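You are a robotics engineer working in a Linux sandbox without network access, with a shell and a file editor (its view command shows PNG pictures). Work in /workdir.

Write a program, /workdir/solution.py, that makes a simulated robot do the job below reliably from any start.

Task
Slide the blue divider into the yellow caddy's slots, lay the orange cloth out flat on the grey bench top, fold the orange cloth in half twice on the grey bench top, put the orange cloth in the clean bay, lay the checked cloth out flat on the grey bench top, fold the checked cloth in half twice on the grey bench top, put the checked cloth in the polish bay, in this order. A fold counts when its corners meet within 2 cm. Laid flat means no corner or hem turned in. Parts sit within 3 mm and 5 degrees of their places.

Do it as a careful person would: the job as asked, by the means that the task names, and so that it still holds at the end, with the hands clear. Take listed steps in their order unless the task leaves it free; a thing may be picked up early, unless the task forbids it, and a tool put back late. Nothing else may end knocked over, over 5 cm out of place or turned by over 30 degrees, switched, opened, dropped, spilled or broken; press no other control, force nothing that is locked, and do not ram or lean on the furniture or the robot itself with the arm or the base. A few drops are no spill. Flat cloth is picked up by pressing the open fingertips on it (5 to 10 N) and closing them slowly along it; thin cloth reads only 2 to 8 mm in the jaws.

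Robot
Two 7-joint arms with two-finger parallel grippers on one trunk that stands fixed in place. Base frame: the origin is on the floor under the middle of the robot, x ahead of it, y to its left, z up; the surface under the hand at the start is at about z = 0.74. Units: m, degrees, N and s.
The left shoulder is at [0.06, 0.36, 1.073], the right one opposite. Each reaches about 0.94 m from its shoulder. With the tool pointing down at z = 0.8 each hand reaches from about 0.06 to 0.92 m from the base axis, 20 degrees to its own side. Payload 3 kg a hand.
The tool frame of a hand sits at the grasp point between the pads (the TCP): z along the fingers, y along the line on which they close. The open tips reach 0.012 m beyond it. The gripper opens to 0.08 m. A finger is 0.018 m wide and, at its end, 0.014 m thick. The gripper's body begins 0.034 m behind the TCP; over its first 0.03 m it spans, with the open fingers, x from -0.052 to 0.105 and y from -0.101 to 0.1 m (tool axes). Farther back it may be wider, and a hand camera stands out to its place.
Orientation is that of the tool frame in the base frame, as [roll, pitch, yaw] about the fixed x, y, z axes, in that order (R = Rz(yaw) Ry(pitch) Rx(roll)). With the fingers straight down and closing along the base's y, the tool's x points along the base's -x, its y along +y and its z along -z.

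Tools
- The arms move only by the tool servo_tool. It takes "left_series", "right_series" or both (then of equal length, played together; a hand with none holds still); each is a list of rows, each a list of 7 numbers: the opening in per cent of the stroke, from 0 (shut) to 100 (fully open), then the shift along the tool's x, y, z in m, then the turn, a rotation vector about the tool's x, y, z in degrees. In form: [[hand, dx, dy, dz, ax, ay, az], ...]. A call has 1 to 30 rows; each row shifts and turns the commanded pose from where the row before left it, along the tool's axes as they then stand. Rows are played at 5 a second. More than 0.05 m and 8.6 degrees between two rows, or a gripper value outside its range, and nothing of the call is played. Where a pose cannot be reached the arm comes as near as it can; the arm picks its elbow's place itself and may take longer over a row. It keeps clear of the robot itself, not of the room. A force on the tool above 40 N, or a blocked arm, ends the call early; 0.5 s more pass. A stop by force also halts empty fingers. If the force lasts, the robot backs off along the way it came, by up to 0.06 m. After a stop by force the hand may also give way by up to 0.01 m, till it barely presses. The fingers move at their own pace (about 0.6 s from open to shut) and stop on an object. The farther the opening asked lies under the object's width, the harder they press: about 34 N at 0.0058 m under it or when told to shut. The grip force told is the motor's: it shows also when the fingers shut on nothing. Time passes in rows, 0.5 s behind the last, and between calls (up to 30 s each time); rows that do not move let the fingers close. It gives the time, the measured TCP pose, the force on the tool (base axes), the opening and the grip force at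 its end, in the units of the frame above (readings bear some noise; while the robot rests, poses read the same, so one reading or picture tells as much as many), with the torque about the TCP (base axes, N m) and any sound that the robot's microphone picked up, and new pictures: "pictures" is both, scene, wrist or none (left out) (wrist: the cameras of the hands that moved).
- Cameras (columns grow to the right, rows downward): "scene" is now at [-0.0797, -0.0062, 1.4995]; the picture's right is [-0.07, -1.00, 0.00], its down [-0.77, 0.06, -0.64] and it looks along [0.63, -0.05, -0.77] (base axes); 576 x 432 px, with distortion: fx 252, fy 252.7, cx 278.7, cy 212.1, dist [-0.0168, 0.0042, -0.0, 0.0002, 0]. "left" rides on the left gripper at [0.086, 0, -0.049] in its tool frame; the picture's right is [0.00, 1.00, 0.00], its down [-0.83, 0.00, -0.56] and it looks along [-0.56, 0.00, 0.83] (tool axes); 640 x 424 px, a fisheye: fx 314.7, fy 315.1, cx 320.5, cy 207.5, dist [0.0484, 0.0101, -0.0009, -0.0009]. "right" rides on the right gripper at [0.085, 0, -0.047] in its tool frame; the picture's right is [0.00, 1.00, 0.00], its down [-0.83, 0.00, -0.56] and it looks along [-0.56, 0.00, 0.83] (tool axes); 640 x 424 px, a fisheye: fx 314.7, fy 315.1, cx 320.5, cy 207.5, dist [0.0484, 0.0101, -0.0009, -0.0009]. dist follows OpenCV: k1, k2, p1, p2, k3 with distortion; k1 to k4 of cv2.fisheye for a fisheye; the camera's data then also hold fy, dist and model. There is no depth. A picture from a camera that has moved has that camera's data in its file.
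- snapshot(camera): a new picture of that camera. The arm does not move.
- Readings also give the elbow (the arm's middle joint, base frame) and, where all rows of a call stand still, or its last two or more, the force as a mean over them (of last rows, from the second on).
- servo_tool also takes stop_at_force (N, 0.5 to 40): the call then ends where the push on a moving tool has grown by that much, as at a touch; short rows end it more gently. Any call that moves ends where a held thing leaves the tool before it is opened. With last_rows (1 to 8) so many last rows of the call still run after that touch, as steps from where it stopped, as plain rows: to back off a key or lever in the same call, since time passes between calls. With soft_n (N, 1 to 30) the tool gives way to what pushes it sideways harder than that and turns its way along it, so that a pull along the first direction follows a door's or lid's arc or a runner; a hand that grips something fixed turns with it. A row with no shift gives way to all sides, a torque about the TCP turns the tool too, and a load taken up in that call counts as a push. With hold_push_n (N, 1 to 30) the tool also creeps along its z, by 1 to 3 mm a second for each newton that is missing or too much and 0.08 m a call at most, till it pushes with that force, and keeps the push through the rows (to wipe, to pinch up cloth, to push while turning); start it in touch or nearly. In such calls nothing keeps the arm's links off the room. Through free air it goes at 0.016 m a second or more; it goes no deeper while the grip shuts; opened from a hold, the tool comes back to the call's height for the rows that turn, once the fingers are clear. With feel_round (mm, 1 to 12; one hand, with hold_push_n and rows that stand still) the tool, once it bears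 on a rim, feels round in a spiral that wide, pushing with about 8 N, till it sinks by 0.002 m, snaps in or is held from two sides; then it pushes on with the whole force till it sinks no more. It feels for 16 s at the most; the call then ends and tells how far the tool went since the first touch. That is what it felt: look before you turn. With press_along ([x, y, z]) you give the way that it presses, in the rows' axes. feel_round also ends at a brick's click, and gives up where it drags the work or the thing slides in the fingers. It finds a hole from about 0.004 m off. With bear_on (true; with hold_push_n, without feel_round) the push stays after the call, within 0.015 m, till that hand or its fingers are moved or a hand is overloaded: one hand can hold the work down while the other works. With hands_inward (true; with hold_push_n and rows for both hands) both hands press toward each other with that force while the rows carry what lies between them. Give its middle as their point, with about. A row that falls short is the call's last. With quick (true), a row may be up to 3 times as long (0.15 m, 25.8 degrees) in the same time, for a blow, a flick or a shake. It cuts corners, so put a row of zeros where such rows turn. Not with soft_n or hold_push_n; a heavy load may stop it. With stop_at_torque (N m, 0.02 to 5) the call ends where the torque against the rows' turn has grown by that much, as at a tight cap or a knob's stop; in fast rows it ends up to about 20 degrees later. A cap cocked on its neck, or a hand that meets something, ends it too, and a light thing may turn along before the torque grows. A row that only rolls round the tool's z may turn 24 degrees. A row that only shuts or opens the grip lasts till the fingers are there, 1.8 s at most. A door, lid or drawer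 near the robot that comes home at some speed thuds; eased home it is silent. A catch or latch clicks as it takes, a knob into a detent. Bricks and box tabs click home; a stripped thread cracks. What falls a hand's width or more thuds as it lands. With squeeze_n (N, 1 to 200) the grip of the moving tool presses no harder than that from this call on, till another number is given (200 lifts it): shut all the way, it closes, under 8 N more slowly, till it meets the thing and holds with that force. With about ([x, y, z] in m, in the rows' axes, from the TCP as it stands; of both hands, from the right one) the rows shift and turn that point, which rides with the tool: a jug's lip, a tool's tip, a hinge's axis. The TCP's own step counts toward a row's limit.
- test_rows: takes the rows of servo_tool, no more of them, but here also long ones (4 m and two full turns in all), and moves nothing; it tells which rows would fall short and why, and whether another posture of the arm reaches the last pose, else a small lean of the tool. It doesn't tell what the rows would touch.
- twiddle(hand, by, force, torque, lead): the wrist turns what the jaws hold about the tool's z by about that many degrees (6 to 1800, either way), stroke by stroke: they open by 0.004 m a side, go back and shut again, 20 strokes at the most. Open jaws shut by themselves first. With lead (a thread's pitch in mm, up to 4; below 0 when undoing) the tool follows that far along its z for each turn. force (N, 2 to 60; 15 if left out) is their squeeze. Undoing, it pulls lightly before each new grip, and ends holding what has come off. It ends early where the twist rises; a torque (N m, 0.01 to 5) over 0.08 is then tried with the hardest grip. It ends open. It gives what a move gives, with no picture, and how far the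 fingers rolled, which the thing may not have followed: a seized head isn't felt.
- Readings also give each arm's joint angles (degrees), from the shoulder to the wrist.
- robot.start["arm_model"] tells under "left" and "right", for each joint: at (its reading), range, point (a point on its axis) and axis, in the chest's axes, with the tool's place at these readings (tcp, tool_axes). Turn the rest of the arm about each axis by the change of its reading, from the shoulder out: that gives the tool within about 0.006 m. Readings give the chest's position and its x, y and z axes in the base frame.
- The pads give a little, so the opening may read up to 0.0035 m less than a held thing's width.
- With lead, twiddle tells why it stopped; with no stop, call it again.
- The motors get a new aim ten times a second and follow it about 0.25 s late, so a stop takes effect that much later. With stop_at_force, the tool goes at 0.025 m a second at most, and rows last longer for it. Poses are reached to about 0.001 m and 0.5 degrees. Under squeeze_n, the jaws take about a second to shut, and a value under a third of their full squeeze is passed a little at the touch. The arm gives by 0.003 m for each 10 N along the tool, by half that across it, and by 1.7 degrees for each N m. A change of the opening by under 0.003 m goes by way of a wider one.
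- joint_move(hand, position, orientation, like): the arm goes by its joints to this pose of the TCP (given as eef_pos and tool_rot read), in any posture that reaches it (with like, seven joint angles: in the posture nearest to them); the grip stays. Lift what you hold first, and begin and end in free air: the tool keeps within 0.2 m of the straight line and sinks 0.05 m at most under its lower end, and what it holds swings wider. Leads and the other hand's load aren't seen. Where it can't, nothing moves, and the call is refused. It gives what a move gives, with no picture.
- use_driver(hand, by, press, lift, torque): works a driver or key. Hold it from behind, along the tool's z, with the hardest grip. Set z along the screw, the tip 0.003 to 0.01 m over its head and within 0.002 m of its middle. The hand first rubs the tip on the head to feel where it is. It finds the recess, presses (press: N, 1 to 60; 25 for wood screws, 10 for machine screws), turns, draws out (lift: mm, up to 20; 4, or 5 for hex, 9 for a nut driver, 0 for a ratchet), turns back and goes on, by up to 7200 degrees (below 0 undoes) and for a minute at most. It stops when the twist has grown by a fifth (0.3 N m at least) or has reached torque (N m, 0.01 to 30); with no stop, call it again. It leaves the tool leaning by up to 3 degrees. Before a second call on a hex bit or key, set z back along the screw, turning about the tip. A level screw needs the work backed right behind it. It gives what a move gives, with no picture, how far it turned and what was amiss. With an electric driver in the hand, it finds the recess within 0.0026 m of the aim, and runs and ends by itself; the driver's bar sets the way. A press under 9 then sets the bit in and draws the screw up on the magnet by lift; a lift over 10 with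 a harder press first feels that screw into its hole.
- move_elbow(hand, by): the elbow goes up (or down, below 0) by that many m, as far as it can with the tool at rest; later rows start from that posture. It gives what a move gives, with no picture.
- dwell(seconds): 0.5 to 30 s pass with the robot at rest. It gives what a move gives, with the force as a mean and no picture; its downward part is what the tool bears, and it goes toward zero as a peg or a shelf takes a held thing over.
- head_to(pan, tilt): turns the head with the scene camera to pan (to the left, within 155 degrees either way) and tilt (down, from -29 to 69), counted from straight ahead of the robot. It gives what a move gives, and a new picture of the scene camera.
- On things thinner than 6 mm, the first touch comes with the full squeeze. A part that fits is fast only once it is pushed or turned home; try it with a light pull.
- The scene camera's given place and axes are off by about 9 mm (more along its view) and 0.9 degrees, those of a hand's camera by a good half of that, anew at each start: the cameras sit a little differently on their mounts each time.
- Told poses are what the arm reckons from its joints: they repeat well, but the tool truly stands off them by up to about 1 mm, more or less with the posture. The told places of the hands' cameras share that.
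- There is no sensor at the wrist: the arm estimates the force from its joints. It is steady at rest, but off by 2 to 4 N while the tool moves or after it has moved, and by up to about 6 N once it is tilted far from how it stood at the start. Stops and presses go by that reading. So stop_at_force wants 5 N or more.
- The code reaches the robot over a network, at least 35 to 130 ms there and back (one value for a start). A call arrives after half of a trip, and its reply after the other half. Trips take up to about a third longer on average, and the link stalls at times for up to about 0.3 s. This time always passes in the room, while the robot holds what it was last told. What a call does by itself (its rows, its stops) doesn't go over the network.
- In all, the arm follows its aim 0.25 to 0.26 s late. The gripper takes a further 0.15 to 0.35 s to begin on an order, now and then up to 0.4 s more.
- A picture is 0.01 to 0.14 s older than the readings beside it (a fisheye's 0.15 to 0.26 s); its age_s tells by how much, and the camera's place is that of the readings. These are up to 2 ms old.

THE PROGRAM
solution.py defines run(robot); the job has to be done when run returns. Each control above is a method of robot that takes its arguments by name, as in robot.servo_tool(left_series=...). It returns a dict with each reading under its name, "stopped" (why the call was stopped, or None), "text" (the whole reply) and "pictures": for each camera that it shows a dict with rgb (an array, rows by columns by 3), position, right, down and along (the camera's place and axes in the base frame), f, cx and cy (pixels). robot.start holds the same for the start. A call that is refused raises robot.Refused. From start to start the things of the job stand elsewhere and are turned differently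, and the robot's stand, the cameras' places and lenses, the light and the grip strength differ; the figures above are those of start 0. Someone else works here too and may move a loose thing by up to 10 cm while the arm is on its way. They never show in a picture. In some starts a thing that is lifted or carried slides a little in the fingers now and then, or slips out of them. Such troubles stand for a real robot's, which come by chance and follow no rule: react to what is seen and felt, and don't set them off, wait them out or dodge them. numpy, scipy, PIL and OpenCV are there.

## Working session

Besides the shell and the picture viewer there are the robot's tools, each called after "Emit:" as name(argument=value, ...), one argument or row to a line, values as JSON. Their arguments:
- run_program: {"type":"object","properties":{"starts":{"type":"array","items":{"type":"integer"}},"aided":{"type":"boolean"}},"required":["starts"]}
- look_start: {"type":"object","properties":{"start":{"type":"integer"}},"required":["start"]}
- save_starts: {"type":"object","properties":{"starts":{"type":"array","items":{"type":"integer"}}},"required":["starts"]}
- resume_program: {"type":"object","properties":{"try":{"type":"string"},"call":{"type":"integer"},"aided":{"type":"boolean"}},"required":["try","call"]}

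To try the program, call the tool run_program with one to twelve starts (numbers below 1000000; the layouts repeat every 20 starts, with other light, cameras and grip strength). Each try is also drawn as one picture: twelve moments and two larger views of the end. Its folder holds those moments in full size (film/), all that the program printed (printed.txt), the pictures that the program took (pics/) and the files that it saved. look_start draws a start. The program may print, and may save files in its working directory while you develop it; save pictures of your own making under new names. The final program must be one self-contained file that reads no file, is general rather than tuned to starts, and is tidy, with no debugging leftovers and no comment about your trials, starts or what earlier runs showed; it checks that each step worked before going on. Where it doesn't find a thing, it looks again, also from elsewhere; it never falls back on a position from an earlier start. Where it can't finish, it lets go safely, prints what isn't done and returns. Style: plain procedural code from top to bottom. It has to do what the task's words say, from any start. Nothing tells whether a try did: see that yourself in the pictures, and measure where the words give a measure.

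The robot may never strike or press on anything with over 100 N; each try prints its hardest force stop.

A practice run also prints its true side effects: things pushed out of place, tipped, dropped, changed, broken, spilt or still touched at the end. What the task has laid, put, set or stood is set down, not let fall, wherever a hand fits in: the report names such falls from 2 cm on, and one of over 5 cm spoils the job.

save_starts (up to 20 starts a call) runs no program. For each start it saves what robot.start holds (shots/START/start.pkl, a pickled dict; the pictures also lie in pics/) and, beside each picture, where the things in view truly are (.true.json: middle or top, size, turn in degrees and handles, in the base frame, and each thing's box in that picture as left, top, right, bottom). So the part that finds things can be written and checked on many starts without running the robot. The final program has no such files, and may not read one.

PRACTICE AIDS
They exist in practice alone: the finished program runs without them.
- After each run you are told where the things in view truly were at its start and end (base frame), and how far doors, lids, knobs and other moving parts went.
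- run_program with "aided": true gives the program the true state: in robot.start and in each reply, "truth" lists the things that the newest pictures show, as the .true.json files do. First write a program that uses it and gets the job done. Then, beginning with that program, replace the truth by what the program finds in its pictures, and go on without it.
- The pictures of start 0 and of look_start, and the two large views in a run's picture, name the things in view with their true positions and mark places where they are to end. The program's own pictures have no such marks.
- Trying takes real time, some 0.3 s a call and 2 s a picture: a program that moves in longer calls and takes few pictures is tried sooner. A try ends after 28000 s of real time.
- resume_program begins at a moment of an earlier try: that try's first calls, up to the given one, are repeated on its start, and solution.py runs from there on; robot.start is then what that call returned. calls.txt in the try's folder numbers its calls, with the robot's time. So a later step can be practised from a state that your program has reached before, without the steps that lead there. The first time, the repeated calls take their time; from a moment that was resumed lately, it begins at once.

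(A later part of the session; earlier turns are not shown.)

Emit:
run_program(
  starts=[0,1,2,3,4,5,6,7,8,9,10,11],
  aided=true,
)

```text
start 0: the program ran to its end; ended at 263 s after 133 calls; force stops 2, the hardest at 40 N; side effects: none; picture: runs/012_start0/film.png
truly, at the start (base frame, m): blue divider middle [0.489, 0.421, 0.78], turned -70.0 degrees; orange cloth middle [0.412, -0.271, 0.758], its own corners [[0.389, -0.289, 0.741], [0.35, -0.206, 0.741], [0.438, -0.183, 0.741], [0.485, -0.351, 0.741]], 30% lying open; grey bench top top [0.645, 0.295, 0.74], turned 90.0 degrees; clean bay top [0.57, 0.25, 0.744], turned -180.0 degrees; checked cloth middle [0.638, -0.255, 0.757], its own corners [[0.694, -0.303, 0.744], [0.683, -0.192, 0.743], [0.63, -0.143, 0.744], [0.603, -0.316, 0.745]], 27% lying open; polish bay top [0.38, 0.25, 0.744], turned -180.0 degrees; yellow wiper caddy middle [0.475, 0.25, 0.767], turned -180.0 degrees; divider rest middle [0.489, 0.421, 0.751], turned -70.0 degrees
truly, at the end (base frame, m): blue divider middle [0.489, 0.421, 0.78], turned -70.0 degrees; orange cloth middle [0.305, -0.023, 0.748], its own corners [[0.274, 0.064, 0.741], [0.244, 0.045, 0.741], [0.384, -0.029, 0.741], [0.201, -0.062, 0.682]], 30% lying open; grey bench top top [0.645, 0.295, 0.74], turned 90.0 degrees; checked cloth middle [0.771, -0.438, 0.759], its own corners [[0.738, -0.497, 0.741], [0.795, -0.463, 0.741], [0.767, -0.404, 0.741], [0.729, -0.39, 0.741]], 21% lying open; yellow wiper caddy middle [0.475, 0.25, 0.767], turned -180.0 degrees; oil can middle [0.955, -0.429, 0.833], turned -110.0 degrees; hex key set middle [0.995, -0.24, 0.754], turned 102.0 degrees

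start 1: the program ran to its end; ended at 331 s after 155 calls; force stops 0; side effects: wiper orange is still touched; picture: runs/012_start1/film.png
truly, at the start (base frame, m): blue divider middle [0.526, 0.439, 0.78], turned -90.0 degrees; orange cloth middle [0.512, -0.271, 0.758], its own corners [[0.489, -0.289, 0.741], [0.45, -0.206, 0.741], [0.538, -0.183, 0.741], [0.585, -0.351, 0.741]], 30% lying open; grey bench top top [0.745, 0.295, 0.74], turned 90.0 degrees; clean bay top [0.67, 0.25, 0.744], turned -180.0 degrees; checked cloth middle [0.738, -0.255, 0.757], its own corners [[0.794, -0.303, 0.744], [0.783, -0.192, 0.743], [0.73, -0.143, 0.744], [0.703, -0.316, 0.745]], 27% lying open; polish bay top [0.48, 0.25, 0.744], turned -180.0 degrees; yellow wiper caddy middle [0.575, 0.25, 0.767], turned -180.0 degrees; divider rest middle [0.526, 0.439, 0.751], turned -90.0 degrees
truly, at the end (base frame, m): blue divider middle [0.526, 0.439, 0.78], turned -90.0 degrees; orange cloth middle [0.4, -0.027, 0.745], its own corners [[0.338, 0.048, 0.741], [0.339, 0.029, 0.74], [0.363, 0.054, 0.742], [0.335, 0.042, 0.745]], 27% lying open; checked cloth middle [0.76, -0.438, 0.758], its own corners [[0.707, -0.474, 0.742], [0.808, -0.507, 0.742], [0.779, -0.407, 0.741], [0.723, -0.383, 0.741]], 21% lying open; yellow wiper caddy middle [0.575, 0.25, 0.767], turned -180.0 degrees

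start 2: the program ran to its end; ended at 306 s after 145 calls; force stops 0; side effects: wiper orange is still touched; picture: runs/012_start2/film.png
truly, at the start (base frame, m): blue divider middle [0.589, 0.407, 0.78], turned -92.0 degrees; orange cloth middle [0.512, -0.271, 0.758], its own corners [[0.489, -0.289, 0.741], [0.45, -0.206, 0.741], [0.538, -0.183, 0.741], [0.585, -0.351, 0.741]], 30% lying open; grey bench top top [0.745, 0.295, 0.74], turned 90.0 degrees; clean bay top [0.67, 0.25, 0.744], turned -180.0 degrees; checked cloth middle [0.738, -0.255, 0.757], its own corners [[0.794, -0.303, 0.744], [0.783, -0.192, 0.743], [0.73, -0.143, 0.744], [0.703, -0.316, 0.745]], 27% lying open; polish bay top [0.48, 0.25, 0.744], turned -180.0 degrees; yellow wiper caddy middle [0.575, 0.25, 0.767], turned -180.0 degrees; divider rest middle [0.589, 0.407, 0.751], turned -92.0 degrees
truly, at the end (base frame, m): blue divider middle [0.589, 0.407, 0.78], turned -92.0 degrees; orange cloth middle [0.415, -0.015, 0.748], its own corners [[0.357, 0.059, 0.745], [0.375, 0.049, 0.75], [0.391, 0.063, 0.742], [0.346, 0.051, 0.749]], 26% lying open; grey bench top top [0.745, 0.295, 0.74], turned 90.0 degrees; checked cloth middle [0.764, -0.44, 0.758], its own corners [[0.719, -0.485, 0.745], [0.827, -0.495, 0.741], [0.765, -0.41, 0.741], [0.733, -0.402, 0.741]], 20% lying open; yellow wiper caddy middle [0.575, 0.25, 0.767], turned -180.0 degrees

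start 3: the program ran to its end; ended at 385 s after 179 calls; force stops 0; side effects: none; picture: runs/012_start3/film.png
truly, at the start (base frame, m): blue divider middle [0.602, 0.448, 0.78], turned -110.0 degrees; orange cloth middle [0.512, -0.271, 0.758], its own corners [[0.488, -0.289, 0.741], [0.45, -0.206, 0.741], [0.538, -0.183, 0.741], [0.585, -0.351, 0.741]], 30% lying open; grey bench top top [0.745, 0.295, 0.74], turned 90.0 degrees; clean bay top [0.67, 0.25, 0.744], turned 180.0 degrees; checked cloth middle [0.738, -0.256, 0.757], its own corners [[0.794, -0.304, 0.744], [0.783, -0.193, 0.743], [0.73, -0.143, 0.744], [0.703, -0.317, 0.745]], 27% lying open; polish bay top [0.48, 0.25, 0.744], turned 180.0 degrees; yellow wiper caddy middle [0.575, 0.25, 0.767], turned 180.0 degrees; divider rest middle [0.602, 0.448, 0.751], turned -110.0 degrees
truly, at the end (base frame, m): blue divider middle [0.602, 0.448, 0.78], turned -110.0 degrees; orange cloth middle [0.633, 0.143, 0.773], its own corners [[0.632, 0.146, 0.741], [0.547, 0.108, 0.741], [0.612, 0.108, 0.746], [0.705, 0.281, 0.762]], 31% lying open; grey bench top top [0.745, 0.295, 0.74], turned 90.0 degrees; clean bay top [0.67, 0.25, 0.744], turned -180.0 degrees; checked cloth middle [0.762, -0.436, 0.758], its own corners [[0.704, -0.444, 0.741], [0.808, -0.473, 0.741], [0.767, -0.416, 0.741], [0.727, -0.383, 0.741]], 22% lying open; polish bay top [0.48, 0.25, 0.744], turned -180.0 degrees; yellow wiper caddy middle [0.575, 0.25, 0.767], turned -180.0 degrees; divider rest middle [0.602, 0.448, 0.751], turned -110.0 degrees

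start 4: the program ran to its end; ended at 342 s after 173 calls; force stops 1, the hardest at 40 N; side effects: none; picture: runs/012_start4/film.png
truly, at the start (base frame, m): blue divider middle [0.44, 0.369, 0.78], turned -91.0 degrees; orange cloth middle [0.462, -0.321, 0.758], its own corners [[0.439, -0.339, 0.741], [0.4, -0.256, 0.741], [0.488, -0.233, 0.741], [0.535, -0.401, 0.741]], 30% lying open; grey bench top top [0.695, 0.245, 0.74], turned 90.0 degrees; clean bay top [0.62, 0.2, 0.744], turned -180.0 degrees; checked cloth middle [0.688, -0.305, 0.757], its own corners [[0.744, -0.353, 0.744], [0.733, -0.242, 0.743], [0.68, -0.193, 0.744], [0.653, -0.366, 0.745]], 27% lying open; polish bay top [0.43, 0.2, 0.744], turned -180.0 degrees; yellow wiper caddy middle [0.525, 0.2, 0.767], turned -180.0 degrees; divider rest middle [0.44, 0.369, 0.751], turned -91.0 degrees
truly, at the end (base frame, m): blue divider middle [0.44, 0.369, 0.78], turned -91.0 degrees; orange cloth middle [0.369, -0.092, 0.751], its own corners [[0.315, 0.008, 0.741], [0.282, -0.148, 0.742], [0.42, -0.064, 0.741], [0.29, -0.027, 0.746]], 33% lying open; clean bay top [0.62, 0.2, 0.744], turned -180.0 degrees; checked cloth middle [0.765, -0.488, 0.759], its own corners [[0.716, -0.536, 0.741], [0.822, -0.537, 0.741], [0.763, -0.43, 0.744], [0.716, -0.448, 0.741]], 22% lying open; polish bay top [0.43, 0.2, 0.744], turned -180.0 degrees; yellow wiper caddy middle [0.525, 0.2, 0.767], turned -180.0 degrees; divider rest middle [0.44, 0.369, 0.751], turned -91.0 degrees

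start 5: the program ran to its end; ended at 315 s after 146 calls; force stops 1, the hardest at 40 N; side effects: none; picture: runs/012_start5/film.png
truly, at the start (base frame, m): blue divider middle [0.511, 0.443, 0.78], turned -91.0 degrees; orange cloth middle [0.462, -0.271, 0.758], its own corners [[0.439, -0.289, 0.741], [0.4, -0.206, 0.741], [0.488, -0.183, 0.741], [0.535, -0.351, 0.741]], 30% lying open; grey bench top top [0.695, 0.295, 0.74], turned 90.0 degrees; clean bay top [0.62, 0.25, 0.744], turned -180.0 degrees; checked cloth middle [0.688, -0.255, 0.757], its own corners [[0.744, -0.303, 0.744], [0.733, -0.192, 0.743], [0.68, -0.143, 0.744], [0.653, -0.316, 0.745]], 27% lying open; polish bay top [0.43, 0.25, 0.744], turned -180.0 degrees; yellow wiper caddy middle [0.525, 0.25, 0.767], turned -180.0 degrees; divider rest middle [0.511, 0.443, 0.751], turned -91.0 degrees
truly, at the end (base frame, m): blue divider middle [0.511, 0.443, 0.78], turned -91.0 degrees; orange cloth middle [0.599, -0.081, 0.744], its own corners [[0.485, -0.095, 0.746], [0.72, -0.012, 0.77], [0.664, -0.192, 0.746], [0.471, -0.195, 0.748]], 63% lying open; grey bench top top [0.695, 0.295, 0.74], turned 90.0 degrees; clean bay top [0.62, 0.251, 0.744], turned -180.0 degrees; checked cloth middle [0.769, -0.437, 0.76], its own corners [[0.744, -0.505, 0.741], [0.798, -0.454, 0.744], [0.791, -0.424, 0.741], [0.734, -0.403, 0.741]], 21% lying open; polish bay top [0.43, 0.251, 0.744], turned -180.0 degrees; yellow wiper caddy middle [0.525, 0.251, 0.767], turned -180.0 degrees; divider rest middle [0.511, 0.443, 0.751], turned -91.0 degrees

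start 6: the program ran to its end; ended at 303 s after 138 calls; force stops 0; side effects: none; picture: runs/012_start6/film.png
truly, at the start (base frame, m): blue divider middle [0.488, 0.399, 0.78], turned -96.0 degrees; orange cloth middle [0.462, -0.271, 0.758], its own corners [[0.439, -0.289, 0.741], [0.4, -0.206, 0.741], [0.488, -0.183, 0.741], [0.535, -0.351, 0.741]], 30% lying open; grey bench top top [0.695, 0.295, 0.74], turned 90.0 degrees; clean bay top [0.62, 0.25, 0.744], turned -180.0 degrees; checked cloth middle [0.688, -0.255, 0.757], its own corners [[0.744, -0.303, 0.744], [0.733, -0.192, 0.743], [0.68, -0.143, 0.744], [0.653, -0.316, 0.745]], 27% lying open; polish bay top [0.43, 0.25, 0.744], turned -180.0 degrees; yellow wiper caddy middle [0.525, 0.25, 0.767], turned -180.0 degrees; divider rest middle [0.488, 0.399, 0.751], turned -96.0 degrees
truly, at the end (base frame, m): blue divider middle [0.488, 0.399, 0.78], turned -96.0 degrees; orange cloth middle [0.6, -0.087, 0.745], its own corners [[0.704, -0.229, 0.766], [0.658, -0.046, 0.764], [0.494, 0.002, 0.743], [0.452, -0.189, 0.751]], 71% lying open; grey bench top top [0.695, 0.295, 0.74], turned 90.0 degrees; clean bay top [0.62, 0.25, 0.744], turned -180.0 degrees; checked cloth middle [0.761, -0.437, 0.759], its own corners [[0.735, -0.475, 0.741], [0.796, -0.461, 0.742], [0.749, -0.422, 0.741], [0.705, -0.401, 0.741]], 19% lying open; polish bay top [0.43, 0.25, 0.744], turned -180.0 degrees; yellow wiper caddy middle [0.525, 0.25, 0.767], turned -180.0 degrees; divider rest middle [0.488, 0.399, 0.751], turned -96.0 degrees

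start 7: the program ran to its end; ended at 327 s after 151 calls; force stops 1, the hardest at 40 N; side effects: none; picture: runs/012_start7/film.png
truly, at the start (base frame, m): blue divider middle [0.537, 0.366, 0.78], turned -104.0 degrees; orange cloth middle [0.462, -0.321, 0.758], its own corners [[0.439, -0.339, 0.741], [0.4, -0.256, 0.741], [0.488, -0.233, 0.741], [0.535, -0.401, 0.741]], 30% lying open; grey bench top top [0.695, 0.245, 0.74], turned 90.0 degrees; clean bay top [0.62, 0.2, 0.744], turned -180.0 degrees; checked cloth middle [0.688, -0.305, 0.757], its own corners [[0.744, -0.353, 0.744], [0.733, -0.242, 0.743], [0.68, -0.193, 0.744], [0.653, -0.366, 0.745]], 27% lying open; polish bay top [0.43, 0.2, 0.744], turned -180.0 degrees; yellow wiper caddy middle [0.525, 0.2, 0.767], turned -180.0 degrees; divider rest middle [0.537, 0.366, 0.751], turned -104.0 degrees
truly, at the end (base frame, m): blue divider middle [0.537, 0.366, 0.78], turned -104.0 degrees; orange cloth middle [0.373, -0.08, 0.745], its own corners [[0.305, -0.007, 0.744], [0.29, -0.043, 0.745], [0.311, -0.016, 0.743], [0.304, -0.039, 0.746]], 27% lying open; checked cloth middle [0.758, -0.479, 0.758], its own corners [[0.707, -0.477, 0.741], [0.795, -0.454, 0.743], [0.786, -0.494, 0.745], [0.732, -0.422, 0.75]], 18% lying open; yellow wiper caddy middle [0.525, 0.2, 0.767], turned -180.0 degrees

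start 8: the program ran to its end; ended at 301 s after 172 calls; force stops 4, the hardest at 40 N; side effects: none; picture: runs/012_start8/film.png
truly, at the start (base frame, m): blue divider middle [0.445, 0.351, 0.78], turned -103.0 degrees; orange cloth middle [0.462, -0.321, 0.758], its own corners [[0.439, -0.339, 0.741], [0.4, -0.256, 0.741], [0.488, -0.233, 0.741], [0.535, -0.401, 0.741]], 30% lying open; grey bench top top [0.695, 0.245, 0.74], turned 90.0 degrees; clean bay top [0.62, 0.2, 0.744], turned -180.0 degrees; checked cloth middle [0.688, -0.305, 0.757], its own corners [[0.744, -0.353, 0.744], [0.733, -0.242, 0.743], [0.68, -0.193, 0.744], [0.653, -0.366, 0.745]], 27% lying open; polish bay top [0.43, 0.2, 0.744], turned -180.0 degrees; yellow wiper caddy middle [0.525, 0.2, 0.767], turned -180.0 degrees; divider rest middle [0.445, 0.351, 0.751], turned -103.0 degrees
truly, at the end (base frame, m): blue divider middle [0.445, 0.351, 0.78], turned -103.0 degrees; orange cloth middle [0.593, -0.173, 0.747], its own corners [[0.667, -0.323, 0.749], [0.695, -0.059, 0.741], [0.545, -0.026, 0.741], [0.521, -0.292, 0.741]], 56% lying open; grey bench top top [0.695, 0.245, 0.74], turned 90.0 degrees; clean bay top [0.62, 0.2, 0.744], turned -180.0 degrees; checked cloth middle [0.76, -0.478, 0.76], its own corners [[0.713, -0.505, 0.742], [0.771, -0.466, 0.741], [0.778, -0.423, 0.741], [0.732, -0.419, 0.741]], 17% lying open; polish bay top [0.43, 0.2, 0.744], turned -180.0 degrees; yellow wiper caddy middle [0.525, 0.2, 0.767], turned -180.0 degrees; divider rest middle [0.445, 0.351, 0.751], turned -103.0 degrees

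start 9: the program ran to its end; ended at 292 s after 154 calls; force stops 0; side effects: none; picture: runs/012_start9/film.png
truly, at the start (base frame, m): blue divider middle [0.46, 0.365, 0.78], turned -90.0 degrees; orange cloth middle [0.462, -0.321, 0.758], its own corners [[0.439, -0.339, 0.741], [0.4, -0.256, 0.741], [0.488, -0.233, 0.741], [0.535, -0.401, 0.741]], 30% lying open; grey bench top top [0.695, 0.245, 0.74], turned 90.0 degrees; clean bay top [0.62, 0.2, 0.744], turned -180.0 degrees; checked cloth middle [0.688, -0.305, 0.757], its own corners [[0.744, -0.353, 0.744], [0.733, -0.242, 0.743], [0.68, -0.193, 0.744], [0.653, -0.366, 0.745]], 27% lying open; polish bay top [0.43, 0.2, 0.744], turned -180.0 degrees; yellow wiper caddy middle [0.525, 0.2, 0.767], turned -180.0 degrees; divider rest middle [0.46, 0.365, 0.751], turned -90.0 degrees
truly, at the end (base frame, m): blue divider middle [0.46, 0.365, 0.78], turned -90.0 degrees; orange cloth middle [0.588, -0.133, 0.745], its own corners [[0.46, -0.066, 0.741], [0.451, -0.247, 0.741], [0.67, -0.257, 0.745], [0.706, -0.074, 0.776]], 64% lying open; grey bench top top [0.695, 0.245, 0.74], turned 90.0 degrees; clean bay top [0.62, 0.2, 0.744], turned -180.0 degrees; checked cloth middle [0.765, -0.481, 0.759], its own corners [[0.706, -0.503, 0.741], [0.813, -0.539, 0.744], [0.782, -0.43, 0.746], [0.731, -0.421, 0.742]], 20% lying open; polish bay top [0.43, 0.2, 0.744], turned -180.0 degrees; yellow wiper caddy middle [0.525, 0.2, 0.767], turned -180.0 degrees; divider rest middle [0.46, 0.365, 0.751], turned -90.0 degrees

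start 10: the program ran to its end; ended at 348 s after 179 calls; force stops 3, the hardest at 40 N; side effects: none; picture: runs/012_start10/film.png
truly, at the start (base frame, m): blue divider middle [0.489, 0.349, 0.78], turned -58.0 degrees; orange cloth middle [0.412, -0.371, 0.758], its own corners [[0.389, -0.389, 0.741], [0.35, -0.306, 0.741], [0.438, -0.283, 0.741], [0.485, -0.451, 0.741]], 30% lying open; grey bench top top [0.645, 0.195, 0.74], turned 90.0 degrees; clean bay top [0.57, 0.15, 0.744], turned -180.0 degrees; checked cloth middle [0.638, -0.355, 0.757], its own corners [[0.694, -0.403, 0.744], [0.683, -0.292, 0.743], [0.63, -0.243, 0.744], [0.603, -0.416, 0.745]], 27% lying open; polish bay top [0.38, 0.15, 0.744], turned -180.0 degrees; yellow wiper caddy middle [0.475, 0.15, 0.767], turned -180.0 degrees; divider rest middle [0.489, 0.349, 0.751], turned -58.0 degrees
truly, at the end (base frame, m): blue divider middle [0.489, 0.349, 0.78], turned -58.0 degrees; orange cloth middle [0.316, -0.132, 0.745], its own corners [[0.262, -0.063, 0.753], [0.274, -0.068, 0.751], [0.255, -0.062, 0.741], [0.24, -0.075, 0.739]], 28% lying open; grey bench top top [0.645, 0.195, 0.74], turned 90.0 degrees; checked cloth middle [0.758, -0.53, 0.758], its own corners [[0.71, -0.548, 0.741], [0.792, -0.487, 0.743], [0.798, -0.446, 0.744], [0.72, -0.479, 0.741]], 18% lying open; yellow wiper caddy middle [0.475, 0.15, 0.767], turned -180.0 degrees; oil can middle [0.955, -0.529, 0.833], turned -110.0 degrees; hex key set middle [0.995, -0.34, 0.754], turned 102.0 degrees

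start 11: the program ran to its end; ended at 393 s after 178 calls; force stops 0; side effects: none; picture: runs/012_start11/film.png
truly, at the start (base frame, m): blue divider middle [0.551, 0.437, 0.78], turned -94.0 degrees; orange cloth middle [0.512, -0.271, 0.758], its own corners [[0.488, -0.289, 0.741], [0.45, -0.206, 0.741], [0.538, -0.183, 0.741], [0.585, -0.351, 0.741]], 30% lying open; grey bench top top [0.745, 0.295, 0.74], turned 90.0 degrees; clean bay top [0.67, 0.25, 0.744], turned 180.0 degrees; checked cloth middle [0.738, -0.256, 0.757], its own corners [[0.794, -0.304, 0.744], [0.783, -0.193, 0.743], [0.73, -0.143, 0.744], [0.703, -0.317, 0.745]], 27% lying open; polish bay top [0.48, 0.25, 0.744], turned 180.0 degrees; yellow wiper caddy middle [0.575, 0.25, 0.767], turned 180.0 degrees; divider rest middle [0.551, 0.437, 0.751], turned -94.0 degrees
truly, at the end (base frame, m): blue divider middle [0.551, 0.437, 0.78], turned -94.0 degrees; orange cloth middle [0.643, 0.155, 0.769], its own corners [[0.561, 0.139, 0.772], [0.671, 0.299, 0.758], [0.58, 0.101, 0.741], [0.578, 0.068, 0.741]], 36% lying open; grey bench top top [0.745, 0.295, 0.74], turned 90.0 degrees; clean bay top [0.67, 0.25, 0.744], turned -180.0 degrees; checked cloth middle [0.763, -0.429, 0.761], its own corners [[0.712, -0.458, 0.741], [0.753, -0.412, 0.741], [0.796, -0.367, 0.742], [0.73, -0.379, 0.741]], 16% lying open; polish bay top [0.48, 0.25, 0.744], turned -180.0 degrees; yellow wiper caddy middle [0.575, 0.25, 0.767], turned -180.0 degrees; divider rest middle [0.551, 0.437, 0.751], turned -94.0 degrees
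```

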